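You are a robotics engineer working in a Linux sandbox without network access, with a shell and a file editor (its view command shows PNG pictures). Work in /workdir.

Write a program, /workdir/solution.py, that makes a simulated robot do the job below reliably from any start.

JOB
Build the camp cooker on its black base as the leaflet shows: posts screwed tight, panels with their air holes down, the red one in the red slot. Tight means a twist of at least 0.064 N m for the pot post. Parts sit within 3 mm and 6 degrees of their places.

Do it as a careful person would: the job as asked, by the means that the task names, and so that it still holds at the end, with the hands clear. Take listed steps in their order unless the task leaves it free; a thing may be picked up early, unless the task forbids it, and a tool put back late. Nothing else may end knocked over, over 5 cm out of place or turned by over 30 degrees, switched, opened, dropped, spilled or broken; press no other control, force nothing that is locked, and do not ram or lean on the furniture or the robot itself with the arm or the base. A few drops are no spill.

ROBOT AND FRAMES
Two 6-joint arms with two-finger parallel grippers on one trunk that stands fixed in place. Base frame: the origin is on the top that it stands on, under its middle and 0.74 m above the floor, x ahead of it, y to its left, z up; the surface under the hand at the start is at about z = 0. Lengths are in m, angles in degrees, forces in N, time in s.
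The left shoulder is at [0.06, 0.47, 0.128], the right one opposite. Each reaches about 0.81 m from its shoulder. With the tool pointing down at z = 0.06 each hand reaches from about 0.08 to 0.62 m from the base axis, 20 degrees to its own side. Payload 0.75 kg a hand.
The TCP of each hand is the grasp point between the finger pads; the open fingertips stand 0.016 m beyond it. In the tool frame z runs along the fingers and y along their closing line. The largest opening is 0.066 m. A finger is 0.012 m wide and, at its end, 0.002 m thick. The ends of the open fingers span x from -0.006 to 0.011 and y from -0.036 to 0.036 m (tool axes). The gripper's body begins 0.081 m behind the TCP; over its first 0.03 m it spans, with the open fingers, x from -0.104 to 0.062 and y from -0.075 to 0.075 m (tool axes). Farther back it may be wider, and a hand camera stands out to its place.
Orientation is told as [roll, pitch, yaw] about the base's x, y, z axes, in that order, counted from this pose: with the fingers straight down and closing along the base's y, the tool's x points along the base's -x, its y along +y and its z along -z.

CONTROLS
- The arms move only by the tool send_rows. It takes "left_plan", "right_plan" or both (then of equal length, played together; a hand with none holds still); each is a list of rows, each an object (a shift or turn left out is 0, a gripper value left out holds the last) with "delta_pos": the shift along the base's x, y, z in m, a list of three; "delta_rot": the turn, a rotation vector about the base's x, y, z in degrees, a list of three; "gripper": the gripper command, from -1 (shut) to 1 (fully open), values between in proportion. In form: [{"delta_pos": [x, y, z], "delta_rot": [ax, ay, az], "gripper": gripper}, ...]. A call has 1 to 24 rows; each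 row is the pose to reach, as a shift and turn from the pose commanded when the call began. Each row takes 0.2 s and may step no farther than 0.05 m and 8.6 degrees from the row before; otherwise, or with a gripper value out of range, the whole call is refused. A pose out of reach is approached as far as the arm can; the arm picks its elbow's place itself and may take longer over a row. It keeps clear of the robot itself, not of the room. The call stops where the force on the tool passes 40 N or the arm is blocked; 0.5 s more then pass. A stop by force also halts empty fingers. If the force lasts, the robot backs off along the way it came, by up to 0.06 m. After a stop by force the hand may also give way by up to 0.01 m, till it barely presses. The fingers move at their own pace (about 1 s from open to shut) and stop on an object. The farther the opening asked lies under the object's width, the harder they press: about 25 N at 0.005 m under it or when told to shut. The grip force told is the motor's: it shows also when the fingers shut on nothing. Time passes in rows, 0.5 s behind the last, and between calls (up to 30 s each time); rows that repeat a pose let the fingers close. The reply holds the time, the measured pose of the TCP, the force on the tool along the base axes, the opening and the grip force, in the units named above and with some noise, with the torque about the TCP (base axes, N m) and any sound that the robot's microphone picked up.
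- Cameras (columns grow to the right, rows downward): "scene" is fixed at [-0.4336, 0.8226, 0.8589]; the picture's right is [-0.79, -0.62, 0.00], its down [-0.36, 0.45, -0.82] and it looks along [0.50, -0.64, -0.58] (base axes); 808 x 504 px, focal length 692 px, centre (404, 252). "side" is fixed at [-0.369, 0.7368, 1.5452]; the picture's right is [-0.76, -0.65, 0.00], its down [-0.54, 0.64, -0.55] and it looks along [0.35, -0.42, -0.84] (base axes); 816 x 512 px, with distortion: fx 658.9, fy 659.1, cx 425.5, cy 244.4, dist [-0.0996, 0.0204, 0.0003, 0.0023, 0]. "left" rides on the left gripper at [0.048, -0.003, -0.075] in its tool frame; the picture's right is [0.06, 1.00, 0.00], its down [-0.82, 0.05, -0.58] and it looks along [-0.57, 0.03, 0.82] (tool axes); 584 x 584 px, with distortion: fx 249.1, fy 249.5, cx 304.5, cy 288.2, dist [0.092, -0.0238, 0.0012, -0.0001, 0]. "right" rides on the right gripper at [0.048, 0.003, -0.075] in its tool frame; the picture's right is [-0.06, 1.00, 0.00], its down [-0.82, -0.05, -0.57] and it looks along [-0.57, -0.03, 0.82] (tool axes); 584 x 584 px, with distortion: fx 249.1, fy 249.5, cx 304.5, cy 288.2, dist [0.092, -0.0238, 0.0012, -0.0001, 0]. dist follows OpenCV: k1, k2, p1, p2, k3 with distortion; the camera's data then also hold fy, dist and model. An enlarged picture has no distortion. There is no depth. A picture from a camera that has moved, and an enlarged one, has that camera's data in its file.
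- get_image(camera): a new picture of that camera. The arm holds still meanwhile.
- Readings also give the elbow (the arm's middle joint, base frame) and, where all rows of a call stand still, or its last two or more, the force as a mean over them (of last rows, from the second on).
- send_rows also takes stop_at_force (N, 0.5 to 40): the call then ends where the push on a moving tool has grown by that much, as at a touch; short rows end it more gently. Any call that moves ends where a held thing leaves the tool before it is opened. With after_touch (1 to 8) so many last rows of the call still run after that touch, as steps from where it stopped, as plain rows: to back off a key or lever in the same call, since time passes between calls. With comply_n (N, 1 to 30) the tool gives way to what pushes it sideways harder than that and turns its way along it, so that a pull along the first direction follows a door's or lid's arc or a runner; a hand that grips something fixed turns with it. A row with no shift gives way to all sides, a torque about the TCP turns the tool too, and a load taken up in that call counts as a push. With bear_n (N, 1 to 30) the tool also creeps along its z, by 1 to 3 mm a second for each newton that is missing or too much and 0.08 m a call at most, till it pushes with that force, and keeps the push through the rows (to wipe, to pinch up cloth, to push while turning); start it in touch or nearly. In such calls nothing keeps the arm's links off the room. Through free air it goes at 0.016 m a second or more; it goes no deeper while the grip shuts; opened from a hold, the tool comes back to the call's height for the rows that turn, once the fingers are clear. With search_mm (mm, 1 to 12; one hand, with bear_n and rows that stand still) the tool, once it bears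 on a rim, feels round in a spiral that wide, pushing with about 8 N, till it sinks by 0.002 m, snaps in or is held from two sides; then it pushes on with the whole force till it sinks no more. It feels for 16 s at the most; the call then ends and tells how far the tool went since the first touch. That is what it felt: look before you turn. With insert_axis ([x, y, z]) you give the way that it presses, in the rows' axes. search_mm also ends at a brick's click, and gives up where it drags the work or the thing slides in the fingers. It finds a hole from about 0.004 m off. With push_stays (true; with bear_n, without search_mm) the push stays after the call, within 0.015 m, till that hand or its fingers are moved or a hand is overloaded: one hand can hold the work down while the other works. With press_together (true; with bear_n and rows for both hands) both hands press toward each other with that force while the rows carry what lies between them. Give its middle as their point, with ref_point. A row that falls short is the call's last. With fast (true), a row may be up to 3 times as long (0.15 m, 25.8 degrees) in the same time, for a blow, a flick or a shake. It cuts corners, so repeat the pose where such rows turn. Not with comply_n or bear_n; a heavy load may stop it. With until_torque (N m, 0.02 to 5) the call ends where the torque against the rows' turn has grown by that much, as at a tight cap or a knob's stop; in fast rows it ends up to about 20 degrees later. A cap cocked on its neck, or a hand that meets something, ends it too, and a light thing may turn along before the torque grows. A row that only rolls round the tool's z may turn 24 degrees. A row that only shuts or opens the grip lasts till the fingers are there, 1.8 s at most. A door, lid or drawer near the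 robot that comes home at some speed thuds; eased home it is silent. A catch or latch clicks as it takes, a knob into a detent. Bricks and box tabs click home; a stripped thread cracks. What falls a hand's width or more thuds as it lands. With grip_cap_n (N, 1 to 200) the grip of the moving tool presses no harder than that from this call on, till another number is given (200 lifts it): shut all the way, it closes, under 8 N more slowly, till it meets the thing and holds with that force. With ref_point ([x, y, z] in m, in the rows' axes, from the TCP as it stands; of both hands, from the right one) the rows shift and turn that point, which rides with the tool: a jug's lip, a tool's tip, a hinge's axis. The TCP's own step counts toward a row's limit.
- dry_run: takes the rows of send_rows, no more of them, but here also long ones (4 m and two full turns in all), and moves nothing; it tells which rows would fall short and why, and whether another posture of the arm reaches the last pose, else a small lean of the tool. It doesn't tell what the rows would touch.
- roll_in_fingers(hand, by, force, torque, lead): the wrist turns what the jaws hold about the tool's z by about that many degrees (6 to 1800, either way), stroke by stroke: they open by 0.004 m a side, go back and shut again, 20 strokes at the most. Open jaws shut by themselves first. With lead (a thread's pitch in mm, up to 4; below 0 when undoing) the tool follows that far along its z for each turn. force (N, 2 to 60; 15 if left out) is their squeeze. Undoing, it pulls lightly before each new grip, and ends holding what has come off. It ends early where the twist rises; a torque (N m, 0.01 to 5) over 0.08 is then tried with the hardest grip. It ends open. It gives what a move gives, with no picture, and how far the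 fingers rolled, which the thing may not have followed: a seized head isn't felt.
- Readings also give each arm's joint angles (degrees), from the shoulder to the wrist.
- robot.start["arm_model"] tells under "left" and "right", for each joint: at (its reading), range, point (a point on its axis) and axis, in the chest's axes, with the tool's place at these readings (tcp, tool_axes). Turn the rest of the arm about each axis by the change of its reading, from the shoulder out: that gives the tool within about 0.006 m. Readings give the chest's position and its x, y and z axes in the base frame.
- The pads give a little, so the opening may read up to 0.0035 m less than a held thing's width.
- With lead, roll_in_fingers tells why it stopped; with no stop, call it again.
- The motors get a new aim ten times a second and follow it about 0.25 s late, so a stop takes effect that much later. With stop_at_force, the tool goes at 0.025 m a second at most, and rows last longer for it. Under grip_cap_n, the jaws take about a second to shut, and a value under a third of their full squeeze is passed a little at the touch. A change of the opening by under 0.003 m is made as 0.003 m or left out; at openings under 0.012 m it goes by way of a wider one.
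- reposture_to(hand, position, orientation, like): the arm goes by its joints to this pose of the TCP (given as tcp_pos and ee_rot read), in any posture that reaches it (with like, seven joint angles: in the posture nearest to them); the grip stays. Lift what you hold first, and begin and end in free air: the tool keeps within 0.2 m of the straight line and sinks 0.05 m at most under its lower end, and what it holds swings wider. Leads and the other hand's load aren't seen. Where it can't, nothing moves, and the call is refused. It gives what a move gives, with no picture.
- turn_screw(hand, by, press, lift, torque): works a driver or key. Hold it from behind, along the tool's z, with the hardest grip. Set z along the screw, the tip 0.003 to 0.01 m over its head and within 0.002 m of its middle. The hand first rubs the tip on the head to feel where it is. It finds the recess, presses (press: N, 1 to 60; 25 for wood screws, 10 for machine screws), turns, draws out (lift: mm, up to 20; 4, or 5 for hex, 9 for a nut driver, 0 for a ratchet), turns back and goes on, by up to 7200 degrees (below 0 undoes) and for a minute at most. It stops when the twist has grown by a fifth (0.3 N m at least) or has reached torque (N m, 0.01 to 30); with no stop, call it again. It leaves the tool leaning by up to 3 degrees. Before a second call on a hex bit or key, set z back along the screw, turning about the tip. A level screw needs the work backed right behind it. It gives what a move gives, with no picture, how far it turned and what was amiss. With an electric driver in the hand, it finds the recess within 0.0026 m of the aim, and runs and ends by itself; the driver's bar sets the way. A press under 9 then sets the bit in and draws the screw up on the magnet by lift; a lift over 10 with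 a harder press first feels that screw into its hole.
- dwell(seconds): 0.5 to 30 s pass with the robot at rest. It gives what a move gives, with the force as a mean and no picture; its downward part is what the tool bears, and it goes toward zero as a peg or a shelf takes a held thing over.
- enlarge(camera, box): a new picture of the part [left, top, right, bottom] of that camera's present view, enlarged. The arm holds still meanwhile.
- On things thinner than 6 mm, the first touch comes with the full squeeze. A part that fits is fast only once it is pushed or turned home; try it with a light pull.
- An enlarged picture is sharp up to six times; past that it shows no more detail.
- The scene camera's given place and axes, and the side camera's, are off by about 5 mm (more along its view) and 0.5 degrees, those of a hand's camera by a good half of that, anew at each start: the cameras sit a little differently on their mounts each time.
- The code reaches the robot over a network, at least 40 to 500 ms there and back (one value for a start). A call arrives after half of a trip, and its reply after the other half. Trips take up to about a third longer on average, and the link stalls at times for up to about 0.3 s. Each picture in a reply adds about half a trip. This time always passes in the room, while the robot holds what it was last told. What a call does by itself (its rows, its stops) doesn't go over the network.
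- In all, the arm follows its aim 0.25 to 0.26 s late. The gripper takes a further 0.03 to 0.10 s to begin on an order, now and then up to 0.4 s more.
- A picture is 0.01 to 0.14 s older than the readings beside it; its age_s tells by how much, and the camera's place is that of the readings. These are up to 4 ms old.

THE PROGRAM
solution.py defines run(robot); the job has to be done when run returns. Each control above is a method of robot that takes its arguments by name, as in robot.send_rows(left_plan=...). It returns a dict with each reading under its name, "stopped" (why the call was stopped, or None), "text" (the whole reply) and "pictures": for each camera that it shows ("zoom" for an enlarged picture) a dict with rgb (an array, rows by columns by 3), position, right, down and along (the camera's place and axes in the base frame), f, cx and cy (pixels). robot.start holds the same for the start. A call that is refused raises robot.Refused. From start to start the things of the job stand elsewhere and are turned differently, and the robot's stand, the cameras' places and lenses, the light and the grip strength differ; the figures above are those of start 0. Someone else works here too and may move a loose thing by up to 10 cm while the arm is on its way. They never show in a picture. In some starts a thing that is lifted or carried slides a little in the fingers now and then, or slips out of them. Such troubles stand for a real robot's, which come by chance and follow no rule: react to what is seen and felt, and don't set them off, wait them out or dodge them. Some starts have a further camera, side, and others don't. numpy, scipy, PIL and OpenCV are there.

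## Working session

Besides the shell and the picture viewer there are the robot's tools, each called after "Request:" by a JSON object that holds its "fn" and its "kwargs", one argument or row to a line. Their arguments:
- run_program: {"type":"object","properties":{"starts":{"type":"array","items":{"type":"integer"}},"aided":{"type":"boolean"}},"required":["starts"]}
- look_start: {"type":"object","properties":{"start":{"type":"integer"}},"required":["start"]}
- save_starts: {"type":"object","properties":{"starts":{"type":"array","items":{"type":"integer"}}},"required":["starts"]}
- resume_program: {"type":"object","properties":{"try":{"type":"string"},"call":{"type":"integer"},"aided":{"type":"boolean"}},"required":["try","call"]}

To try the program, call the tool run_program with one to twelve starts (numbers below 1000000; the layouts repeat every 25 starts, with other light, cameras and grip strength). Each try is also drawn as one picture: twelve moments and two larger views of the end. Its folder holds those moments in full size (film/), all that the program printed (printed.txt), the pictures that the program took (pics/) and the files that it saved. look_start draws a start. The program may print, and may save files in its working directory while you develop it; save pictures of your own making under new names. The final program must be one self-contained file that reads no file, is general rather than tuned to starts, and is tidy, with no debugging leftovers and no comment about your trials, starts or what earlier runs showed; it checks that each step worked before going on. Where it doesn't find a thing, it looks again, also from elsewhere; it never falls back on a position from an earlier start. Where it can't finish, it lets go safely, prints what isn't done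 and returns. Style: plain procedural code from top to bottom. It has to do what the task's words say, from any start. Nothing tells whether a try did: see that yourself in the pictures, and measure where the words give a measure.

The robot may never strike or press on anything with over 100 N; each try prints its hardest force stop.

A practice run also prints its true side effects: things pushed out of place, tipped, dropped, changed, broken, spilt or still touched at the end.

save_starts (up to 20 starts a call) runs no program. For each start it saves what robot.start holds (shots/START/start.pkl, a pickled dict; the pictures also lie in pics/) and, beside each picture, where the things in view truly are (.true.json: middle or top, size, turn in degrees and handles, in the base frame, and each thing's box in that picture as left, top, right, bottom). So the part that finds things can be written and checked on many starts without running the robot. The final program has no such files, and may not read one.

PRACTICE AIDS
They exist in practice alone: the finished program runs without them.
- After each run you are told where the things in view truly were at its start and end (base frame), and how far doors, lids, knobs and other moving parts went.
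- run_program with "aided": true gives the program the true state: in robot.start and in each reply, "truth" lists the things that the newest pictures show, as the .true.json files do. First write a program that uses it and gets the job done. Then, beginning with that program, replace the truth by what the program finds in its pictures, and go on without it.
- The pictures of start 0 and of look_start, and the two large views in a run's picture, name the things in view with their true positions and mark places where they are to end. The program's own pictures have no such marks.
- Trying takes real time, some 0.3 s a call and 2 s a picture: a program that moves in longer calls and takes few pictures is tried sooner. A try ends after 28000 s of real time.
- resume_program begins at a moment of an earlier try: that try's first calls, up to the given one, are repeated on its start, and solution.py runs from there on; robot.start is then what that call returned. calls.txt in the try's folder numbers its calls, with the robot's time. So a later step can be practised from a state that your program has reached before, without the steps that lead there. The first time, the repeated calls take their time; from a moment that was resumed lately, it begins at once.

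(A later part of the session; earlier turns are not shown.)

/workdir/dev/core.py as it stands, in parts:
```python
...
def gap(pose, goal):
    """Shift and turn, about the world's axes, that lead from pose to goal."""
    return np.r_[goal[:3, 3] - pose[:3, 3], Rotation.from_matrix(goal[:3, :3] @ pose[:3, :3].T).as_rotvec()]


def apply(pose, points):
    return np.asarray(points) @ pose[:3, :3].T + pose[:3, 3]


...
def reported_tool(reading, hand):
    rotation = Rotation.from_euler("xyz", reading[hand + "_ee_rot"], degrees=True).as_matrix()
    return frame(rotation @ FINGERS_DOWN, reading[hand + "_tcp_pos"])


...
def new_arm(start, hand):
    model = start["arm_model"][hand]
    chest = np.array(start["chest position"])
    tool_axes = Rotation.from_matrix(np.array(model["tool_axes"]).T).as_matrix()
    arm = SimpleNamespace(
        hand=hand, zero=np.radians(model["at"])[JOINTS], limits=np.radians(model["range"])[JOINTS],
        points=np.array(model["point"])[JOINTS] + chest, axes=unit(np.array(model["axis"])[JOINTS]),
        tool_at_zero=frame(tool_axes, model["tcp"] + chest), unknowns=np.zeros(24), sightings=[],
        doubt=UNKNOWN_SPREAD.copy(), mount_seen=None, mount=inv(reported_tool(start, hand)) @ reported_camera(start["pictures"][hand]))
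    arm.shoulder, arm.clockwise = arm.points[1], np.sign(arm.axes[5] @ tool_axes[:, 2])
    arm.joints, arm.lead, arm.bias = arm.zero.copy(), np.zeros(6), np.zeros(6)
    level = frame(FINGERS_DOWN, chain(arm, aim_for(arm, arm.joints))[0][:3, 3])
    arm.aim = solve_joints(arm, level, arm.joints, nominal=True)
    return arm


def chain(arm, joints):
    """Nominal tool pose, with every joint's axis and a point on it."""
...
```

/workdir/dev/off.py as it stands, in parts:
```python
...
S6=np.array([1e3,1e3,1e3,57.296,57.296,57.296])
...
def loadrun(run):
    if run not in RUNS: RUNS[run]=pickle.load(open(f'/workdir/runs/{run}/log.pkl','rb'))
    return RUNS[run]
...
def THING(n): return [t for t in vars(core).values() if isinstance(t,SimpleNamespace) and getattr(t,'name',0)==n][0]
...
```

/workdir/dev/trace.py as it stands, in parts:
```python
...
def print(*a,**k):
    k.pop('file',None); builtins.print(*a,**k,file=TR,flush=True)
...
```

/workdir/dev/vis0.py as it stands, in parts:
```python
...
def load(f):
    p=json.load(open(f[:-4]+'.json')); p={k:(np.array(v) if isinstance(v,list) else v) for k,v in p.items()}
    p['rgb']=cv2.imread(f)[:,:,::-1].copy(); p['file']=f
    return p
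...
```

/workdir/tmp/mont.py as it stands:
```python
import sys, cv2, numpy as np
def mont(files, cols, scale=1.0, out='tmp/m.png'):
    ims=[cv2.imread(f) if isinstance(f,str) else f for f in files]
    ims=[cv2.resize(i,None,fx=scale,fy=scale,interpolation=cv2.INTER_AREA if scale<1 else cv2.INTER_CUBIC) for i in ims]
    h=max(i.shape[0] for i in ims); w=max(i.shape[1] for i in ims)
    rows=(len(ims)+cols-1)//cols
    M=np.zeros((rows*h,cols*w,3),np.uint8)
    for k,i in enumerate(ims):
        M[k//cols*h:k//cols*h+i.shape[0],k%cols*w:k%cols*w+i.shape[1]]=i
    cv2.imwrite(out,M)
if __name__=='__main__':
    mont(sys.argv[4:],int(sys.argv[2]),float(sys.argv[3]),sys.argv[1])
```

```bash
cd /workdir && for s in 106 113; do awk '/^== stove/{p=1} /^== ring/{p=0} p' runs/032_start$s/trace.txt | grep -v "fit.* base " | cut -c1-190 | sed 's/      fit/ fit/' | head -75; echo; done
```

```text
== stove c296 t538
 take stove c296 t538 right cost 11.0 at [413.1 -215.2 9.6] grip [0.0 0.0 23.0] lean 18
   grip   c297 t541 66 -> 66.0 0.1N
 fit154 c299 v[89] stove share 0.87 n 75 at [ 411.13 -212.6     8.12] tilt 1.7 d [-0.33  0.58  0.06  1.13  0.93 -0.04]
   creep  c300 t550 off [-1.2 0.2 0.3 -0.1 -0.1 -0.4] z 39.8 F [0.8 1.3 1.2]
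   settle c302 t552 off [0.0 -0.6 -1.6 -0.0 0.3 0.2] z 37.9 F [-0.5 -0.7 0.2]
   grip   c303 t554 0 -> 56.9 10.0N
   creep  c304 t556 off [1.1 -0.9 -2.1 -0.4 0.2 -0.3] z 67.4 F [0.0 0.2 -1.4]
 fit155 c305 v[90] stove share 0.61 n 47 at [ 411.49 -212.99   38.81] tilt 3.3 d [-1.03  0.29  1.21  0.05  1.72 -0.26]
 fit156 c305 v[90] stove share 0.83 n 62 at [ 411.75 -212.39   39.66] tilt 2.4 d [-0.77  0.89  2.07  0.59  0.97 -0.23]
 put c305 t556 [-0.7 0.4 12.4]
 fit158 c309 v[92] stove share 0.85 n 63 at [331.97 -44.79  55.15] tilt 0.4 d [ 0.49  0.37  0.19  0.35 -0.65  0.14]
   creep  c310 t565 off [-0.9 -0.8 -1.2 -0.1 0.2 0.3] z 66.2 F [0.3 0.8 0.6]
   settle c312 t567 off [-0.1 -0.2 -0.2 -0.1 0.0 0.0] z 67.2 F [-2.3 -4.2 -0.5]
   creep  c313 t568 off [0.2 1.5 2.4 0.2 0.0 0.2] z 57.8 F [-0.5 0.0 0.3]
   off_seat beside 1.4 above 9.4 tilt 0.2
   creep  c314 t570 off [1.0 1.3 3.0 0.3 0.0 0.1] z 49.4 F [-0.6 2.7 3.7]
 fit159 c315 v[93] stove share 0.47 n 33 at [331.64 -47.48  22.62] tilt 0.2 d [-0.27  0.01  0.51 -0.12  0.11 -0.03]
 fit160 c315 v[93] stove share 0.86 n 67 at [330.69 -46.4   21.49] tilt 1.7 d [-1.22  1.09 -0.62 -1.69 -0.98 -0.03]
   off_seat beside 3.7 above 0.3 tilt 1.7
   creep  c316 t572 off [-0.5 1.5 -0.2 -0.1 0.1 -0.0] z 56.8 F [1.3 4.3 -0.5]
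 fit162 c318 v[95] stove share 0.77 n 59 at [328.46 -45.54  29.03] tilt 0.4 d [-0.24  0.1   0.31  0.38  0.07  0.02]
 fit163 c318 v[95] stove share 0.91 n 71 at [328.27 -46.02  28.7 ] tilt 0.6 d [-0.44 -0.38 -0.02 -0.23  0.37 -0.07]
   creep  c319 t573 off [0.0 0.8 0.9 0.1 0.2 0.1] z 55.1 F [1.8 3.8 0.1]
   settle c319 t573 off [-0.0 0.8 0.9 0.1 0.2 0.1] z 55.1 F [1.8 3.8 0.1]
   off_seat beside 0.7 above 5.9 tilt 0.2
   creep  c320 t574 off [0.2 -0.2 2.0 0.3 -0.1 0.2] z 49.2 F [-0.1 1.6 5.4]
 fit164 c321 v[96] stove share 0.38 n 29 at [331.64 -48.84  21.13] tilt 0.1 d [ 0.03 -0.39 -0.3  -0.39 -0.02 -0.04]
 fit165 c321 v[96] stove share 0.85 n 67 at [329.54 -47.42  21.59] tilt 1.4 d [-2.07  1.02  0.16 -1.61 -0.46 -0.1 ]
   off_seat beside 3.0 above 0.2 tilt 1.4
   creep  c322 t576 off [-0.1 -0.1 -1.6 -0.1 -0.2 0.2] z 55.4 F [1.1 3.0 -0.9]
 fit167 c324 v[98] stove share 0.84 n 67 at [329.97 -47.1   27.76] tilt 0.7 d [ 0.42  0.16  0.08  0.19 -0.62  0.09]
   creep  c325 t577 off [0.3 -0.5 1.2 0.3 -0.1 0.2] z 55.1 F [-1.0 -2.7 0.7]
   settle c325 t577 off [0.3 -0.4 1.2 0.3 -0.1 0.2] z 55.1 F [-1.0 -2.7 0.7]
   off_seat beside 0.7 above 6.2 tilt 0.3
   creep  c326 t579 off [0.2 -0.6 4.1 0.2 0.0 -0.3] z 51.1 F [0.0 0.4 4.9]
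 fit168 c327 v[99] stove share 0.45 n 35 at [331.24 -48.78  23.87] tilt 1.0 d [ 0.09  0.42  0.29  0.81 -0.3   0.1 ]
 fit169 c327 v[99] stove share 0.80 n 63 at [329.02 -47.53  23.51] tilt 0.4 d [-2.13  1.67 -0.07  0.16  0.23 -0.02]
 fit170 c327 v[99] stove share 0.77 n 51 at [322.56 -39.85  23.79] tilt 16.1 d [-8.59  9.35  0.21 12.08 10.53 -0.05]
   off_seat beside 2.0 above 2.1 tilt 0.4
   creep  c328 t580 off [-0.0 -1.3 -1.7 -0.3 0.3 -0.4] z 55.2 F [0.3 -0.4 -0.3]
 fit172 c330 v[101] stove share 0.80 n 63 at [328.48 -48.57  27.94] tilt 1.5 d [-0.53 -0.3   0.1  -0.57  0.98 -0.16]
 fit173 c330 v[101] stove share 0.86 n 67 at [329.17 -47.94  28.3 ] tilt 0.3 d [ 0.15  0.33  0.46  0.26 -0.06  0.03]
 fit174 c330 v[101] stove share 0.85 n 66 at [329.17 -47.94  28.3 ] tilt 0.3 d [ 0.15  0.34  0.46  0.26 -0.06  0.03]
   creep  c331 t582 off [-0.0 0.6 0.8 0.0 0.0 -0.0] z 55.0 F [3.0 3.1 -0.4]
   settle c331 t582 off [-0.0 0.6 0.8 0.0 0.0 -0.0] z 55.0 F [3.0 3.1 -0.4]
   off_seat beside 0.6 above 5.8 tilt 0.0
   creep  c332 t583 off [0.2 0.7 3.0 0.3 -0.2 0.0] z 50.2 F [1.0 0.8 0.9]
 fit175 c333 v[102] stove share 0.42 n 33 at [332.55 -46.9   22.63] tilt 2.6 d [ 1.22  0.88  0.04  1.25 -1.95  0.32]
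 fit176 c333 v[102] stove share 0.72 n 57 at [329.71 -46.16  22.82] tilt 0.9 d [-1.62  1.62  0.22  0.32 -0.41  0.07]
 fit177 c333 v[102] stove share 0.76 n 60 at [329.41 -46.37  22.45] tilt 0.4 d [-1.92  1.41 -0.14  0.06 -0.06 -0.01]
   off_seat beside 2.7 above 1.3 tilt 0.9
   creep  c334 t584 off [-0.3 -0.3 -0.8 -0.1 -0.2 0.0] z 56.1 F [-1.0 -2.1 -2.1]
 fit179 c336 v[104] stove share 0.86 n 67 at [329.33 -46.85  29.14] tilt 0.7 d [ 0.27  0.3   0.25  0.38 -0.44  0.08]
   creep  c337 t586 off [0.3 0.4 2.7 0.2 -0.3 0.1] z 56.4 F [-1.8 -1.7 0.1]
   settle c338 t587 off [-0.3 -0.2 0.8 -0.0 0.2 0.1] z 54.5 F [-1.5 -2.9 -0.4]
   off_seat beside 0.2 above 5.8 tilt 0.2
   creep  c339 t588 off [0.5 1.0 2.4 0.3 -0.1 -0.3] z 49.1 F [0.4 1.4 4.7]
 fit180 c340 v[105] stove share 0.37 n 29 at [331.44 -49.09  22.45] tilt 2.6 d [-0.18 -1.76  0.49 -2.89  0.04 -0.24]
 fit181 c340 v[105] stove share 0.84 n 67 at [330.05 -45.89  21.64] tilt 0.7 d [-1.57  1.43 -0.31 -0.86 -0.32 -0.04]
   off_seat beside 3.3 above 0.1 tilt 0.7
   creep  c341 t590 off [-0.3 -0.9 -3.9 -0.5 0.3 -0.3] z 53.2 F [1.5 2.3 -0.4]
 fit183 c343 v[107] stove share 0.82 n 66 at [329.21 -47.85  25.94] tilt 0.4 d [ 0.05  0.19  0.29  0.08 -0.3   0.04]
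   creep  c344 t591 off [0.2 0.8 -0.3 0.1 0.1 -0.2] z 53.4 F [1.5 2.8 -0.4]
   settle c344 t591 off [0.2 0.9 -0.3 0.1 0.1 -0.2] z 53.4 F [1.5 2.8 -0.4]
   off_seat beside 0.9 above 4.7 tilt 0.2
   creep  c345 t593 off [0.7 0.2 2.6 0.2 -0.2 0.0] z 49.3 F [0.3 1.2 2.0]
 fit184 c346 v[108] stove share 0.42 n 33 at [332.39 -47.31  21.9 ] tilt 2.2 d [ 0.44  1.16 -0.16  1.76 -0.85  0.22]
 fit185 c346 v[108] stove share 0.85 n 68 at [329.47 -47.77  21.72] tilt 1.3 d [-2.47  0.7  -0.34 -0.93  1.3  -0.2 ]
   off_seat beside 1.7 above 0.3 tilt 1.3
 release c346 t593
   creep  c347 t594 off [1.9 -1.4 0.7 -0.1 -0.1 -0.1] z 51.0 F [-0.5 -0.7 -2.5]
   grip   c348 t595 66 -> 65.8 0.0N
   creep  c349 t598 off [1.6 0.9 -0.6 0.2 -0.2 -0.1] z 92.6 F [0.4 -0.7 -1.6]
 fit187 c351 v[110] stove share 0.90 n 77 at [329.57 -47.35  21.52] tilt 1.2 d [-0.25  0.03  0.42 -0.2   0.36 -0.01]

== stove c385 t808
 take stove c385 t808 right cost 16.4 at [409.8 -191.0 9.4] grip [0.0 0.0 23.0] lean 18
   grip   c386 t812 66 -> 66.0 0.1N
 fit194 c389 v[124] stove share 0.77 n 88 at [ 408.03 -189.82    9.56] tilt 2.6 d [-0.29 -0.24  0.28 -0.83  0.31 -0.04]
 fit195 c389 v[124] stove share 0.75 n 86 at [ 408.03 -189.82    9.56] tilt 2.6 d [-0.33 -0.33 -0.32 -0.48  0.31 -0.03]
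 fit196 c389 v[124] stove share 0.76 n 87 at [ 407.91 -189.62    9.28] tilt 1.2 d [ 0.24 -0.16 -0.54  0.18 -0.23  0.01]
   creep  c390 t826 off [-0.8 -0.5 -1.0 -0.1 0.4 0.0] z 41.9 F [-0.7 -0.6 0.8]
   settle c390 t826 off [-0.8 -0.5 -1.0 -0.1 0.4 0.0] z 41.9 F [-0.7 -0.6 0.8]
   grip   c391 t828 0 -> 56.3 9.1N
   creep  c392 t830 off [0.7 0.2 -3.4 -0.2 0.2 -0.3] z 69.6 F [-0.6 -0.6 -2.7]
 fit197 c393 v[125] stove share 0.42 n 45 at [ 408.81 -191.33   37.74] tilt 4.2 d [-0.   -1.47  0.54 -1.79 -0.12 -0.26]
 fit198 c393 v[125] stove share 0.79 n 83 at [ 408.42 -190.25   38.51] tilt 1.0 d [-0.39 -0.39  1.31  2.35  0.73  0.23]
 fit199 c393 v[125] stove share 0.80 n 84 at [ 408.42 -190.25   38.51] tilt 1.0 d [-0.39 -0.39  1.31  2.35  0.7   0.22]
 put c393 t830 [0.2 0.9 12.4]
 fit201 c397 v[127] stove share 0.73 n 73 at [325.85  -2.21  55.09] tilt 2.9 d [-0.23 -0.53 -0.18 -0.72 -0.06 -0.12]
 fit202 c397 v[127] stove share 0.80 n 80 at [325.88  -2.23  55.09] tilt 3.0 d [-0.2  -0.55 -0.17 -0.43 -0.38 -0.12]
 fit203 c397 v[127] stove share 0.82 n 82 at [325.88  -2.23  55.1 ] tilt 3.0 d [-0.2  -0.55 -0.17 -0.44 -0.37 -0.12]
   creep  c398 t845 off [0.8 -1.1 -0.6 -0.3 -0.4 -0.2] z 71.0 F [0.0 -0.4 0.3]
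   settle c400 t848 off [0.0 -0.2 -0.9 0.0 -0.1 0.0] z 70.7 F [-0.2 -2.2 -0.3]
   creep  c401 t850 off [0.3 1.9 3.5 0.4 0.0 -0.1] z 63.1 F [0.6 0.6 1.3]
   off_seat beside 1.8 above 10.5 tilt 0.4
   creep  c402 t852 off [0.1 2.0 2.7 0.4 0.0 -0.1] z 53.3 F [0.4 -0.3 0.6]
 fit204 c403 v[128] stove share 0.64 n 47 at [328.     0.78  21.66] tilt 0.8 d [ 0.15 -0.3  -0.34 -0.47 -0.8  -0.19]
 fit205 c403 v[128] stove share 0.81 n 58 at [326.94   0.24  21.98] tilt 0.5 d [-0.91 -0.85 -0.02  0.02 -0.35 -0.06]
   off_seat beside 1.4 above 0.6 tilt 0.5
 release c403 t852
   creep  c404 t855 off [0.6 0.1 -1.0 -0.2 0.2 -0.0] z 53.4 F [-0.2 0.2 -1.6]
   grip   c405 t857 66 -> 66.0 0.0N
   creep  c406 t860 off [-0.8 1.1 -1.5 0.2 0.1 0.5] z 92.2 F [0.4 0.8 -0.8]
 fit207 c408 v[130] stove share 0.78 n 80 at [326.92   0.82  21.06] tilt 0.8 d [-0.06  0.32 -0.26  0.32  0.44 -0.  ]
 fit208 c408 v[130] stove share 0.82 n 84 at [327.3    0.63  21.1 ] tilt 0.4 d [-0.13 -0.15  0.42  0.23  0.08  0.  ]
   off_seat beside 2.8 above -0.1 tilt 0.4
 fit210 c411 v[130, 132] stove share 0.69 n 149 at [327.17   2.02  20.85] tilt 2.9 d [ 0.26 -0.04 -0.13  0.1  -0.76 -0.04]
 fit211 c411 v[130, 132] stove share 0.70 n 151 at [326.53  -0.    21.63] tilt 0.6 d [-0.13 -0.33 -0.44 -0.55  0.44  0.  ]
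 fit212 c411 v[130, 132] stove share 0.68 n 146 at [325.91   0.38  21.57] tilt 0.9 d [ 0.26 -0.18  0.14 -0.46 -0.3   0.  ]
   off_seat beside 2.5 above 0.3 tilt 0.6
 seated True c411 t866
   TRUTH stove [-1.1 2.0 0.1] yaw -65.0 tilt 0 base [0.335, -0.009, 0.02] -92.0 panels []
## checkpoint 08 at call 411 clock 866.3
== cover c411 t866
 take cover c411 t866 right cost 14.0 at [335.5 -163.4 8.9] grip [0.0 0.0 11.0] lean 0
   grip   c412 t873 26 -> 26.0 0.0N
 fit213 c414 v[133] cover share 0.94 n 61 at [ 335.24 -163.25    9.08] tilt 0.7 d [-0.04 -0.02  0.24  0.3   0.23 -0.  ]
   creep  c415 t883 off [-0.2 -0.6 0.9 -0.3 0.0 -0.3] z 31.0 F [0.4 0.8 0.1]
   settle c415 t883 off [-0.2 -0.6 0.9 -0.3 0.0 -0.3] z 31.0 F [0.4 0.8 0.1]
   grip   c416 t885 0 -> 10.6 33.1N
   creep  c417 t888 off [-0.3 -0.6 -3.8 -0.1 0.1 -0.1] z 56.3 F [-0.1 0.3 -1.7]
 fit214 c418 v[134] cover share 0.67 n 31 at [ 336.41 -162.8    33.49] tilt 2.3 d [ 1.09  0.69 -0.86  1.95 -1.83  0.02]
 fit215 c418 v[134] cover share 0.89 n 41 at [ 335.74 -163.28   35.52] tilt 0.6 d [ 0.42  0.21  1.17  0.38  0.58 -0.01]
 put c418 t888 [-0.6 1.6 52.4]
 fit217 c422 v[136] cover share 0.81 n 38 at [327.65   1.    83.39] tilt 3.1 d [-0.2   0.01  0.21 -0.37  0.34  0.02]
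   creep  c423 t900 off [-0.9 -0.9 1.3 0.2 0.2 0.5] z 93.6 F [3.1 4.3 -0.9]
   settle c424 t901 off [-0.7 0.2 1.4 0.3 -0.2 0.5] z 93.6 F [-1.3 -1.9 -0.3]
   off_seat beside 0.7 above 11.4 tilt 0.4
   creep  c425 t904 off [0.5 1.6 2.6 0.3 -0.3 0.1] z 82.8 F [-0.1 0.7 2.8]
 fit218 c426 v[137] cover share 0.91 n 43 at [327.7    0.88  61.76] tilt 0.2 d [ 0.09 -0.48 -0.16 -0.21  0.14 -0.03]
   off_seat beside 1.3 above 0.4 tilt 0.2
 release c426 t904
   creep  c427 t906 off [0.4 1.2 1.5 0.2 0.0 -0.0] z 85.2 F [-2.3 -3.9 -1.5]
   grip   c428 t908 24 -> 23.6 0.0N
   creep  c429 t910 off [1.8 1.1 -1.3 0.0 -0.2 -0.2] z 113.9 F [0.0 0.5 -1.2]
 fit220 c431 v[139] cover share 0.94 n 59 at [329.13   1.83  61.7 ] tilt 0.1 d [ 0.03 -0.08 -0.17  0.54  1.11  0.  ]
   off_seat beside 3.8 above 0.2 tilt 0.1
 fit222 c435 v[139, 141] cover share 0.66 n 85 at [328.91   1.54  61.51] tilt 1.1 d [-0.08 -0.02  0.11 -0.97  1.29 -0.01]
 fit223 c435 v[139, 141] cover share 0.64 n 82 at [328.9    1.55  61.51] tilt 1.1 d [-0.18 -0.15  0.54 -1.43  1.4   0.  ]
 fit224 c435 v[139, 141] cover share 0.62 n 80 at [328.91   1.51  61.62] tilt 1.1 d [-0.12 -0.03  0.11  0.38  2.53 -0.05]
   off_seat beside 3.8 above 0.4 tilt 1.1
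 seated False c435 t922
   TRUTH cover [0.9 4.0 0.1] yaw -166.0 tilt 0 base [0.335, -0.009, 0.02] -92.0 panels []
 take cover c435 t922 left cost 26.7 at [328.9 1.5 61.5] grip [0.0 0.0 11.0] lean 0
   grip   c437 t931 26 -> 25.8 0.0N
 fit225 c439 v[142] cover share 0.92 n 57 at [329.15   1.41  62.01] tilt 0.3 d [ 0.04  0.06 -0.21  1.35  0.12 -0.01]
 fit226 c441 v[143] cover share 0.94 n 61 at [329.13   1.33  61.64] tilt 0.2 d [-0.03 -0.06 -0.06  0.2   0.39  0.  ]
   creep  c442 t943 off [0.6 -0.6 2.1 -0.4 -0.4 -0.2] z 84.8 F [3.2 -5.2 0.5]
   settle c444 t946 off [-0.3 0.1 0.9 -0.0 -0.3 0.2] z 83.5 F [-2.8 5.1 -1.3]
```

```bash
cd /workdir && cat > tmp/lg.py <<'E'
import sys; sys.path.insert(0,'/workdir/dev')
from off import *
run,hand,a,b=sys.argv[1],sys.argv[2],int(sys.argv[3]),int(sys.argv[4]); d=loadrun(run)
for e in d['log']:
    if a<=e['n']<=b:
        r=e['r']; p=e['args'].get(hand+'_plan')
        print(e['n'],e['name'],len(p) if p else '',np.array(p[-1].get('delta_pos',[0,0,0]))*1e3 if p else '',r.get('clock'),r.get(hand+'_tcp_pos'),r.get(hand+'_ee_rot'),r.get(hand+'_joint angles'),r.get(hand+'_contact_force'),r.get(hand+'_gripper_width'),r.get('stopped'))
        if e['name'] in('enlarge','get_image'):
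            v=[v for v in d['views'].values() if v['call']==e['n']][0]; print('      view joints',np.degrees(v['joints']),'tool',v['tool'][:3,3]*1e3)
E
python3 tmp/lg.py 032_start106 right 310 351
```

```text
310 send_rows 6 [ -0.27  -4.94 -15.89] 564.8 [0.3255, -0.0542, 0.0676] [1.3, 16.7, 122.8] [63.0, 38.1, 0.0, 65.1, -13.8, 86.6, -57.7] [0.3, 0.8, 0.6] 0.0569 None
311 send_rows 2 [1.99 2.69 3.59] 565.8 [0.3257, -0.0546, 0.0674] [1.3, 17.0, 122.1] [63.0, 38.2, 0.0, 64.9, -13.9, 87.0, -57.0] [-1.2, -4.0, -0.3] 0.0569 None
312 send_rows 2 [0.58 1.22 1.44] 566.7 [0.3263, -0.0536, 0.0686] [1.2, 16.8, 122.5] [62.9, 38.3, 0.0, 64.7, -13.9, 87.0, -57.5] [-2.3, -4.2, -0.5] 0.0569 None
313 send_rows 5 [ -1.15  -2.38 -14.42] 568.3 [0.3266, -0.052, 0.0592] [1.0, 16.6, 122.6] [62.9, 38.9, 0.0, 65.3, -13.8, 85.4, -57.3] [-0.5, 0.0, 0.3] 0.0569 None
314 send_rows 5 [-0.18 -0.14 -8.94] 569.9 [0.3274, -0.0522, 0.0508] [1.0, 16.5, 122.5] [62.8, 39.4, 0.0, 66.1, -13.8, 84.2, -57.0] [-0.6, 2.7, 3.7] 0.0569 None
315 enlarge   None None None None None None None
      view joints [ 63.03  39.61  65.72 -13.71  84.33 -56.88] tool [326.87 -40.66  49.09]
316 send_rows 4 [ 0.69  1.27 20.92] 571.5 [0.3262, -0.0522, 0.0582] [1.1, 14.8, 122.4] [62.4, 38.2, 0.0, 66.4, -12.3, 84.1, -57.7] [1.3, 4.3, -0.5] 0.0569 None
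317 enlarge   None None None None None None None
      view joints [ 62.59  38.43  66.06 -12.19  84.27 -57.6 ] tool [325.41 -40.55  56.51]
318 enlarge   None None None None None None None
      view joints [ 62.56  38.37  66.17 -12.08  84.23 -57.65] tool [325.16 -40.8   56.45]
319 send_rows 3 [ 0.99 -0.55 -2.58] 573.0 [0.3272, -0.0524, 0.0565] [0.8, 14.5, 122.5] [62.2, 38.0, 0.0, 67.1, -12.3, 83.1, -57.8] [1.8, 3.8, 0.1] 0.0569 None
320 send_rows 4 [ -3.43  -0.38 -18.13] 574.4 [0.3273, -0.0534, 0.0506] [0.5, 14.5, 122.5] [62.3, 37.9, 0.0, 68.4, -12.5, 81.7, -57.5] [-0.1, 1.6, 5.4] 0.0569 None
321 enlarge   None None None None None None None
      view joints [ 62.49  38.03  68.21 -12.41  81.78 -57.33] tool [326.13 -42.15  49.03]
322 send_rows 4 [ 3.12 -0.54 20.21] 576.0 [0.3272, -0.0537, 0.0568] [0.1, 13.3, 122.5] [61.9, 36.7, 0.0, 69.0, -11.7, 81.1, -58.1] [1.1, 3.0, -0.9] 0.0569 None
323 enlarge   None None None None None None None
      view joints [ 62.12  36.84  68.89 -11.59  81.23 -57.93] tool [326.33 -42.58  55.25]
324 enlarge   None None None None None None None
      view joints [ 62.12  36.84  68.89 -11.59  81.23 -57.93] tool [326.33 -42.58  55.25]
325 send_rows 2 [ 0.15  0.81 -9.84] 577.2 [0.3271, -0.0545, 0.0566] [0.6, 12.7, 122.5] [61.6, 36.7, 0.0, 69.0, -11.0, 81.3, -58.5] [-1.0, -2.7, 0.7] 0.0569 None
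326 send_rows 4 [ -4.93  -0.03 -10.42] 578.6 [0.327, -0.0545, 0.0526] [0.8, 12.8, 122.0] [61.6, 37.1, 0.0, 69.1, -10.9, 81.0, -58.0] [0.0, 0.4, 4.9] 0.0569 None
327 enlarge   None None None None None None None
      view joints [ 61.83  37.27  68.89 -10.83  81.17 -57.84] tool [325.96 -43.13  51.02]
328 send_rows 3 [ 5.87  1.5  23.41] 580.1 [0.3269, -0.0552, 0.0567] [1.2, 13.2, 122.2] [61.6, 37.2, 0.0, 68.2, -11.0, 82.3, -58.3] [0.3, -0.4, -0.3] 0.0569 None
329 enlarge   None None None None None None None
      view joints [ 61.84  37.29  68.05 -10.89  82.45 -58.09] tool [326.02 -43.65  55.33]
330 enlarge   None None None None None None None
      view joints [ 61.83  37.31  67.99 -10.89  82.48 -58.1 ] tool [326.13 -43.53  55.53]
331 send_rows 2 [-4.85  0.79 -4.64] 581.5 [0.3271, -0.0533, 0.0564] [-0.4, 13.2, 122.3] [62.0, 36.5, 0.0, 69.5, -11.8, 80.5, -57.7] [3.0, 3.1, -0.4] 0.0569 None
332 send_rows 4 [ -0.21  -2.27 -18.09] 582.9 [0.3273, -0.0532, 0.0516] [-0.7, 13.1, 122.2] [62.0, 36.6, 0.0, 70.3, -11.9, 79.3, -57.5] [1.0, 0.8, 0.9] 0.0569 None
333 enlarge   None None None None None None None
      view joints [ 62.24  36.69  70.16 -11.86  79.4  -57.31] tool [326.28 -41.93  50.15]
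334 send_rows 4 [ 4.58  1.61 19.62] 584.5 [0.3267, -0.0543, 0.0575] [0.0, 13.4, 122.4] [62.0, 36.6, 0.0, 69.1, -11.8, 81.2, -57.9] [-1.0, -2.1, -2.1] 0.0569 None
335 enlarge   None None None None None None None
      view joints [ 62.22  36.76  68.88 -11.72  81.37 -57.75] tool [325.84 -42.58  56.19]
336 enlarge   None None None None None None None
      view joints [ 62.22  36.75  68.88 -11.72  81.37 -57.76] tool [325.85 -42.56  56.29]
337 send_rows 3 [-0.28 -0.58 -9.8 ] 586.0 [0.3273, -0.0535, 0.0579] [0.4, 13.2, 122.5] [61.9, 36.9, 0.0, 68.5, -11.5, 81.7, -58.3] [-1.8, -1.7, 0.1] 0.0569 None
338 send_rows 2 [-0.23 -0.22 -1.65] 587.0 [0.3268, -0.054, 0.056] [1.0, 13.2, 122.6] [61.8, 37.2, 0.0, 68.4, -11.1, 81.9, -58.5] [-1.5, -2.9, -0.4] 0.0569 None
339 send_rows 4 [-3.44 -0.64 -9.82] 588.4 [0.3275, -0.0529, 0.0506] [0.5, 13.1, 122.1] [61.8, 37.6, 0.0, 68.7, -11.3, 80.9, -57.8] [0.4, 1.4, 4.7] 0.0569 None
340 enlarge   None None None None None None None
      view joints [ 61.99  37.78  68.4  -11.18  81.1  -57.7 ] tool [326.76 -41.18  49.1 ]
341 send_rows 4 [ 3.54 -0.54 20.85] 589.9 [0.3268, -0.0547, 0.0547] [1.1, 12.5, 122.4] [61.4, 37.1, 0.0, 68.7, -10.5, 81.5, -58.6] [1.5, 2.3, -0.4] 0.0569 None
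342 enlarge   None None None None None None None
      view joints [ 61.63  37.19  68.56 -10.42  81.62 -58.49] tool [326.26 -43.4   53.16]
343 enlarge   None None None None None None None
      view joints [ 61.62  37.17  68.59 -10.41  81.6  -58.49] tool [326.26 -43.48  53.17]
344 send_rows 2 [ 0.43  0.14 -1.05] 591.2 [0.3276, -0.0535, 0.0549] [1.0, 12.1, 122.4] [61.3, 37.0, 0.0, 68.7, -10.2, 81.2, -58.8] [1.5, 2.8, -0.4] 0.0569 None
345 send_rows 4 [ -3.23  -0.52 -17.35] 592.6 [0.3279, -0.0543, 0.0508] [0.6, 12.1, 122.5] [61.3, 37.0, 0.0, 69.6, -10.5, 80.0, -58.7] [0.3, 1.2, 2.0] 0.0569 None
346 enlarge   None None None None None None None
      view joints [ 61.52  37.08  69.46 -10.39  80.16 -58.57] tool [327.26 -43.04  49.32]
347 send_rows 2 [ 1.05  5.1  14.85] 593.7 [0.3282, -0.0543, 0.0525] [0.6, 12.2, 122.4] [61.3, 37.0, 0.0, 69.3, -10.5, 80.4, -58.6] [-0.5, -0.7, -2.5] 0.0569 None
348 send_rows 3 [0. 0. 0.] 595.1 [0.328, -0.0539, 0.0531] [0.6, 12.2, 122.4] [61.4, 36.9, 0.0, 69.2, -10.5, 80.5, -58.6] [-0.7, 0.3, -0.9] 0.0658 None
349 send_rows 10 [ 4.47 -3.04 44.93] 597.7 [0.33, -0.0533, 0.0942] [0.4, 12.1, 122.3] [61.2, 35.0, 0.0, 64.6, -10.5, 86.7, -59.9] [0.4, -0.7, -1.6] 0.0658 None
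350 enlarge   None None None None None None None
      view joints [ 61.43  35.12  64.44 -10.38  86.82 -59.78] tool [329.   -42.08  92.56]
351 enlarge   None None None None None None None
      view joints [ 61.43  35.11  64.43 -10.38  86.83 -59.78] tool [329.01 -42.07  92.66]
```

```bash
cd /workdir && cat > tmp/ih.py <<'E'
import sys; sys.path.insert(0,'/workdir/dev')
from off import *
run=sys.argv[1]; d=loadrun(run)
for f in d['fits']:
    if int(sys.argv[2])<=f['n']<=int(sys.argv[3]) and f['thing']!='base' and f['share']>0.7:
        v=f['views'][0]; a=inv(v['tool'])@f['pose']; p0=f['pose0'] if f['prior'] is None else f['prior']
        tr=d['views'][v['id']]['truth']; t=[t for t in tr if sys.argv[4] in t['name']]
        print(f['n'],'call',d['views'][v['id']]['call'],f"{f['share']:.2f}",'in hand',a[:3,3]*1e3,'top',apply(a,[0,0,THING(f['thing']).top])*1e3,'prior in hand',(inv(v['tool'])@p0)[:3,3]*1e3,'tool',v['tool'][:3,3]*1e3,'truth',t[0]['centre'] if t else None)
E
python3 tmp/ih.py 032_start106 154 188 stove
```

```text
154 call 299 0.87 in hand [-17.     7.61  76.43] top [-4.59  3.77 34.39] prior in hand [-16.87   6.98  76.6 ] tool [ 416.51 -207.23   86.42] truth [0.409, -0.221, 0.032]
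156 call 305 0.83 in hand [-2.25  0.59 28.55] top [ 11.12  -0.23 -13.36] prior in hand [-2.89 -0.56 30.54] tool [ 417.39 -207.17   67.26] truth [0.41, -0.221, 0.061]
158 call 309 0.85 in hand [-2.16 -0.09 27.96] top [ 11.2   -0.32 -13.96] prior in hand [-2.16  0.52 28.15] tool [328.12 -39.57  82.43] truth [0.332, -0.053, 0.077]
160 call 315 0.86 in hand [-1.67  0.01 28.4 ] top [ 10.24  -0.24 -13.96] prior in hand [ 0.02 -0.45 28.28] tool [326.87 -40.66  49.09] truth [0.33, -0.054, 0.044]
162 call 318 0.77 in hand [-1.8  -0.23 27.96] top [ 10.3   -0.31 -14.34] prior in hand [-1.67 -0.38 28.32] tool [325.16 -40.8   56.45] truth [0.328, -0.054, 0.051]
163 call 318 0.91 in hand [-1.59  0.19 28.36] top [ 10.24  -0.33 -14.01] prior in hand [-1.67 -0.38 28.32] tool [325.16 -40.8   56.45] truth [0.328, -0.054, 0.051]
165 call 321 0.85 in hand [-1.21  0.35 28.12] top [  9.41  -0.51 -14.57] prior in hand [ 0.64 -0.84 28.81] tool [326.13 -42.15  49.03] truth [0.33, -0.055, 0.044]
167 call 324 0.84 in hand [-1.11 -0.09 28.08] top [  9.39  -0.46 -14.65] prior in hand [-1.21  0.35 28.12] tool [326.33 -42.58  55.25] truth [0.33, -0.056, 0.05]
169 call 327 0.80 in hand [-1.3  -0.03 28.01] top [  9.39  -0.45 -14.68] prior in hand [ 1.19 -0.96 28.55] tool [325.96 -43.13  51.02] truth [0.329, -0.056, 0.045]
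170 call 327 0.77 in hand [-10.88   1.38  25.37] top [ 10.85  -0.86 -12.82] prior in hand [ 1.19 -0.96 28.55] tool [325.96 -43.13  51.02] truth [0.329, -0.056, 0.045]
172 call 330 0.80 in hand [-1.3   0.74 28.11] top [  9.4   -0.55 -14.55] prior in hand [-1.3   0.13 28.21] tool [326.13 -43.53  55.53] truth [0.329, -0.057, 0.05]
173 call 330 0.86 in hand [-1.38 -0.18 27.72] top [  9.44  -0.45 -14.93] prior in hand [-1.3   0.13 28.21] tool [326.13 -43.53  55.53] truth [0.329, -0.057, 0.05]
174 call 330 0.85 in hand [-1.39 -0.18 27.72] top [  9.43  -0.45 -14.93] prior in hand [-1.3   0.13 28.21] tool [326.13 -43.53  55.53] truth [0.329, -0.057, 0.05]
176 call 333 0.72 in hand [-1.3   0.33 27.84] top [  9.41  -0.55 -14.83] prior in hand [ 0.82 -0.17 28.61] tool [326.28 -41.93  50.15] truth [0.33, -0.055, 0.045]
177 call 333 0.76 in hand [-1.36  0.7  28.19] top [  9.33  -0.51 -14.48] prior in hand [ 0.82 -0.17 28.61] tool [326.28 -41.93  50.15] truth [0.33, -0.055, 0.045]
179 call 336 0.86 in hand [-1.36 -0.05 27.68] top [  9.41  -0.48 -14.98] prior in hand [-1.31  0.35 27.94] tool [325.85 -42.56  56.29] truth [0.329, -0.056, 0.051]
181 call 340 0.84 in hand [-1.03  0.07 28.03] top [  9.02  -0.46 -14.8 ] prior in hand [ 1.03 -0.51 28.23] tool [326.76 -41.18  49.1 ] truth [0.33, -0.054, 0.044]
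183 call 343 0.82 in hand [-1.17 -0.12 27.71] top [  8.81  -0.42 -15.15] prior in hand [-1.1   0.03 28.02] tool [326.26 -43.48  53.17] truth [0.329, -0.056, 0.048]
185 call 346 0.85 in hand [-1.13  0.97 28.06] top [  8.74  -0.53 -14.8 ] prior in hand [ 0.81 -0.75 28.17] tool [327.26 -43.04  49.32] truth [0.33, -0.056, 0.044]
187 call 351 0.90 in hand [-11.33   3.42  70.34] top [-1.99  2.06 27.37] prior in hand [-11.27   3.23  70.79] tool [329.01 -42.07  92.66] truth [0.33, -0.055, 0.044]
```

```bash
cd /workdir && cat > tmp/cr.py <<'E'
import sys; sys.path.insert(0,'/workdir/dev')
from off import *
run=sys.argv[1]; d=loadrun(run)
st=pickle.load(open(f'/workdir/shots/{int(run.split("start")[1])%25}/start.pkl','rb'))
S=dict(d['start']); S['pictures']=st['pictures']
arms={h:new_arm(S,h) for h in('left','right')}
log={e['n']:e for e in d['log']}
for i,v in d['views'].items():
    n=v['call']
    if int(sys.argv[2])<=n<=int(sys.argv[3]):
        k=n
        while log[k]['name'] in('enlarge','get_image'): k-=1
        r=log[k]['r']; h=v['hand']
        print(n,'after',k,'moved',gap(reported_tool(r,h),chain(arms[h],v['joints'])[0])*S6,'F',r[h+'_contact_force'], log[n]['r'].get('clock'), r['clock'],log[n]['r']['text'][:100].replace('\n',' '))
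E
python3 tmp/cr.py 032_start106 296 440
```

```text
296 after 294 moved [-0.82  1.02  0.18 -0.    0.09  0.05] F [0.2, -0.2, -2.3] None 538.4 2.87 times; it has an f, cx and cy of its own
299 after 298 moved [ 0.03  1.37 -0.47  0.03  0.08  0.07] F [0.4, 0.6, 1.9] None 545.9 3.36 times; it has an f, cx and cy of its own
305 after 304 moved [ 0.46  1.2  -0.08  0.03  0.02  0.01] F [0.0, 0.2, -1.4] None 555.8 2.23 times; it has an f, cx and cy of its own
308 after 307 moved [-2.04  1.65 -0.55 -0.07  0.1   0.04] F [0.7, 0.1, 1.3] None 562.8 1.63 times; it has an f, cx and cy of its own
309 after 307 moved [-2.06  1.6  -0.96 -0.1   0.12  0.05] F [0.7, 0.1, 1.3] None 562.8 2.18 times; it has an f, cx and cy of its own
315 after 314 moved [-1.4   1.68 -0.32 -0.04  0.07  0.02] F [-0.6, 2.7, 3.7] None 569.9 2.16 times; it has an f, cx and cy of its own
317 after 316 moved [-1.61  1.85 -0.2  -0.03  0.13  0.03] F [1.3, 4.3, -0.5] None 571.5 1.33 times; it has an f, cx and cy of its own
318 after 316 moved [-1.87  1.61 -0.26  0.01  0.25  0.02] F [1.3, 4.3, -0.5] None 571.5 2.17 times; it has an f, cx and cy of its own
321 after 320 moved [-2.07  1.38 -0.14  0.    0.03 -0.01] F [-0.1, 1.6, 5.4] None 574.4 2.17 times; it has an f, cx and cy of its own
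323 after 322 moved [-1.74  1.26 -0.09  0.01  0.08 -0.02] F [1.1, 3.0, -0.9] None 576.0 1.30 times; it has an f, cx and cy of its own
324 after 322 moved [-1.74  1.26 -0.09  0.01  0.08 -0.02] F [1.1, 3.0, -0.9] None 576.0 2.16 times; it has an f, cx and cy of its own
327 after 326 moved [-1.94  1.55 -0.07 -0.01  0.04  0.08] F [0.0, 0.4, 4.9] None 578.6 2.16 times; it has an f, cx and cy of its own
329 after 328 moved [-1.77  1.76  0.15  0.07  0.07 -0.  ] F [0.3, -0.4, -0.3] None 580.1 1.31 times; it has an f, cx and cy of its own
330 after 328 moved [-1.65  1.88  0.35  0.08  0.06 -0.  ] F [0.3, -0.4, -0.3] None 580.1 2.16 times; it has an f, cx and cy of its own
333 after 332 moved [-1.89  1.35 -0.03  0.04  0.06  0.05] F [1.0, 0.8, 0.9] None 582.9 2.16 times; it has an f, cx and cy of its own
335 after 334 moved [-1.72  1.85  0.14 -0.03  0.08  0.01] F [-1.0, -2.1, -2.1] None 584.5 1.31 times; it has an f, cx and cy of its own
336 after 334 moved [-1.72  1.87  0.25 -0.02  0.08  0.01] F [-1.0, -2.1, -2.1] None 584.5 2.16 times; it has an f, cx and cy of its own
340 after 339 moved [-1.61  1.88 -0.   -0.01  0.1   0.04] F [0.4, 1.4, 4.7] None 588.4 2.16 times; it has an f, cx and cy of its own
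342 after 341 moved [-1.43  1.51 -0.   -0.03  0.1  -0.02] F [1.5, 2.3, -0.4] None 589.9 1.27 times; it has an f, cx and cy of its own
343 after 341 moved [-1.43  1.42 -0.   -0.02  0.1  -0.03] F [1.5, 2.3, -0.4] None 589.9 2.16 times; it has an f, cx and cy of its own
346 after 345 moved [-1.54  1.42  0.03 -0.02  0.09 -0.01] F [0.3, 1.2, 2.0] None 592.6 2.16 times; it has an f, cx and cy of its own
350 after 349 moved [-1.69  1.43 -0.06  0.    0.04  0.06] F [0.4, -0.7, -1.6] None 597.7 1.70 times; it has an f, cx and cy of its own
351 after 349 moved [-1.68  1.44  0.04  0.01  0.04  0.06] F [0.4, -0.7, -1.6] None 597.7 3.14 times; it has an f, cx and cy of its own
354 after 353 moved [ 0.08  0.26  0.56  0.03 -0.02 -0.03] F [1.6, 2.2, 0.6] None 605.9 1.79 times; it has an f, cx and cy of its own
355 after 353 moved [ 0.08  0.26  0.56  0.03 -0.02 -0.03] F [1.6, 2.2, 0.6] None 605.9 3.24 times; it has an f, cx and cy of its own
359 after 358 moved [-1.79  1.4  -0.51  0.07  0.06  0.03] F [0.5, 0.9, 0.9] None 616.4 3.38 times; it has an f, cx and cy of its own
366 after 365 moved [-1.6   1.67 -0.15  0.02  0.05  0.  ] F [0.2, -0.9, -1.9] None 627.5 2.25 times; it has an f, cx and cy of its own
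368 after 367 moved [-1.94  1.56 -0.17 -0.01  0.07  0.06] F [2.2, 5.0, 0.3] None 628.6 1.64 times; it has an f, cx and cy of its own
369 after 367 moved [-1.94  1.56 -0.17 -0.01  0.07  0.06] F [2.2, 5.0, 0.3] None 628.6 2.23 times; it has an f, cx and cy of its own
375 after 374 moved [-1.94  1.66 -0.03 -0.07  0.09  0.04] F [-0.1, 0.6, 4.3] None 636.4 2.23 times; it has an f, cx and cy of its own
377 after 376 moved [-1.75  1.49 -0.43 -0.02  0.04  0.  ] F [2.5, 3.8, -0.5] None 638.1 1.33 times; it has an f, cx and cy of its own
378 after 376 moved [-1.75  1.5  -0.43 -0.02  0.05 -0.  ] F [2.5, 3.8, -0.5] None 638.1 2.22 times; it has an f, cx and cy of its own
381 after 380 moved [-1.56  1.5  -0.01  0.03  0.12  0.02] F [0.0, 0.2, 4.0] None 641.3 2.22 times; it has an f, cx and cy of its own
383 after 382 moved [-1.88  1.57 -0.05 -0.05  0.11 -0.02] F [2.2, 4.1, -0.9] None 642.9 1.32 times; it has an f, cx and cy of its own
384 after 382 moved [-1.88  1.57 -0.05 -0.05  0.11 -0.02] F [2.2, 4.1, -0.9] None 642.9 2.22 times; it has an f, cx and cy of its own
388 after 387 moved [-1.69  1.36 -0.28 -0.01  0.03  0.  ] F [-0.9, 1.5, 3.2] None 646.8 2.22 times; it has an f, cx and cy of its own
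390 after 389 moved [-1.74  1.57  0.23 -0.03  0.09  0.05] F [-0.3, 0.7, -1.6] None 649.0 1.31 times; it has an f, cx and cy of its own
391 after 389 moved [-1.63  1.59  0.23 -0.03  0.09  0.05] F [-0.3, 0.7, -1.6] None 649.0 2.21 times; it has an f, cx and cy of its own
394 after 393 moved [-1.77  1.42  0.18 -0.    0.05  0.01] F [0.1, 2.2, 7.4] None 651.8 2.21 times; it has an f, cx and cy of its own
396 after 395 moved [-1.34  1.48 -0.13  0.01  0.13  0.01] F [1.4, 3.2, -0.8] None 653.5 1.31 times; it has an f, cx and cy of its own
397 after 395 moved [-1.34  1.48 -0.13  0.01  0.13  0.01] F [1.4, 3.2, -0.8] None 653.5 2.22 times; it has an f, cx and cy of its own
400 after 399 moved [-1.79  1.84 -0.23  0.03  0.09 -0.01] F [-1.9, -2.8, 1.6] None 656.3 2.21 times; it has an f, cx and cy of its own
402 after 401 moved [-1.49  1.36  0.15 -0.01  0.08 -0.04] F [0.3, 1.2, -1.9] None 657.9 1.31 times; it has an f, cx and cy of its own
403 after 401 moved [-1.48  1.38  0.26  0.    0.07 -0.03] F [0.3, 1.2, -1.9] None 657.9 2.22 times; it has an f, cx and cy of its own
406 after 405 moved [-1.73  1.58  0.05 -0.02  0.07  0.04] F [0.7, 0.9, 3.0] None 660.5 2.21 times; it has an f, cx and cy of its own
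410 after 409 moved [-1.59  1.24  0.23  0.05  0.05  0.05] F [-0.5, 1.0, -1.6] None 665.7 1.70 times; it has an f, cx and cy of its own
411 after 409 moved [-1.58  1.25  0.33  0.06  0.05  0.05] F [-0.5, 1.0, -1.6] None 665.7 3.14 times; it has an f, cx and cy of its own
414 after 413 moved [0.07 0.09 0.3  0.02 0.03 0.07] F [2.3, 2.5, 0.6] None 673.8 1.81 times; it has an f, cx and cy of its own
415 after 413 moved [-0.07  0.11  0.26  0.05  0.06  0.06] F [2.3, 2.5, 0.6] None 673.8 3.25 times; it has an f, cx and cy of its own
419 after 418 moved [-1.81  1.78 -0.17  0.01  0.09 -0.01] F [-0.7, 0.8, 1.6] None 684.5 3.35 times; it has an f, cx and cy of its own
424 after 423 moved [-1.66  1.67 -0.36  0.04  0.04 -0.01] F [0.7, -0.3, -2.4] None 693.4 2.23 times; it has an f, cx and cy of its own
426 after 425 moved [-1.82  1.57 -0.01  0.06  0.1   0.02] F [2.0, 4.1, -0.6] None 694.5 1.64 times; it has an f, cx and cy of its own
427 after 425 moved [-1.94  1.66  0.02  0.12  0.11  0.02] F [2.0, 4.1, -0.6] None 694.5 2.21 times; it has an f, cx and cy of its own
432 after 431 moved [-1.87  1.66 -0.33  0.04  0.1  -0.01] F [-0.8, -0.4, 3.8] None 700.6 2.21 times; it has an f, cx and cy of its own
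434 after 433 moved [-1.49  1.47 -0.1   0.    0.07 -0.03] F [-0.4, 0.5, -1.7] None 702.2 1.34 times; it has an f, cx and cy of its own
435 after 433 moved [-1.48  1.48  0.    0.01  0.07 -0.03] F [-0.4, 0.5, -1.7] None 702.2 2.21 times; it has an f, cx and cy of its own
438 after 437 moved [-1.51  1.51 -0.08  0.01  0.14 -0.01] F [-1.0, 1.4, 3.7] None 705.0 2.21 times; it has an f, cx and cy of its own
440 after 439 moved [-1.55  1.83 -0.11 -0.01  0.06  0.06] F [-0.3, 1.0, -1.0] None 706.6 1.33 times; it has an f, cx and cy of its own
```

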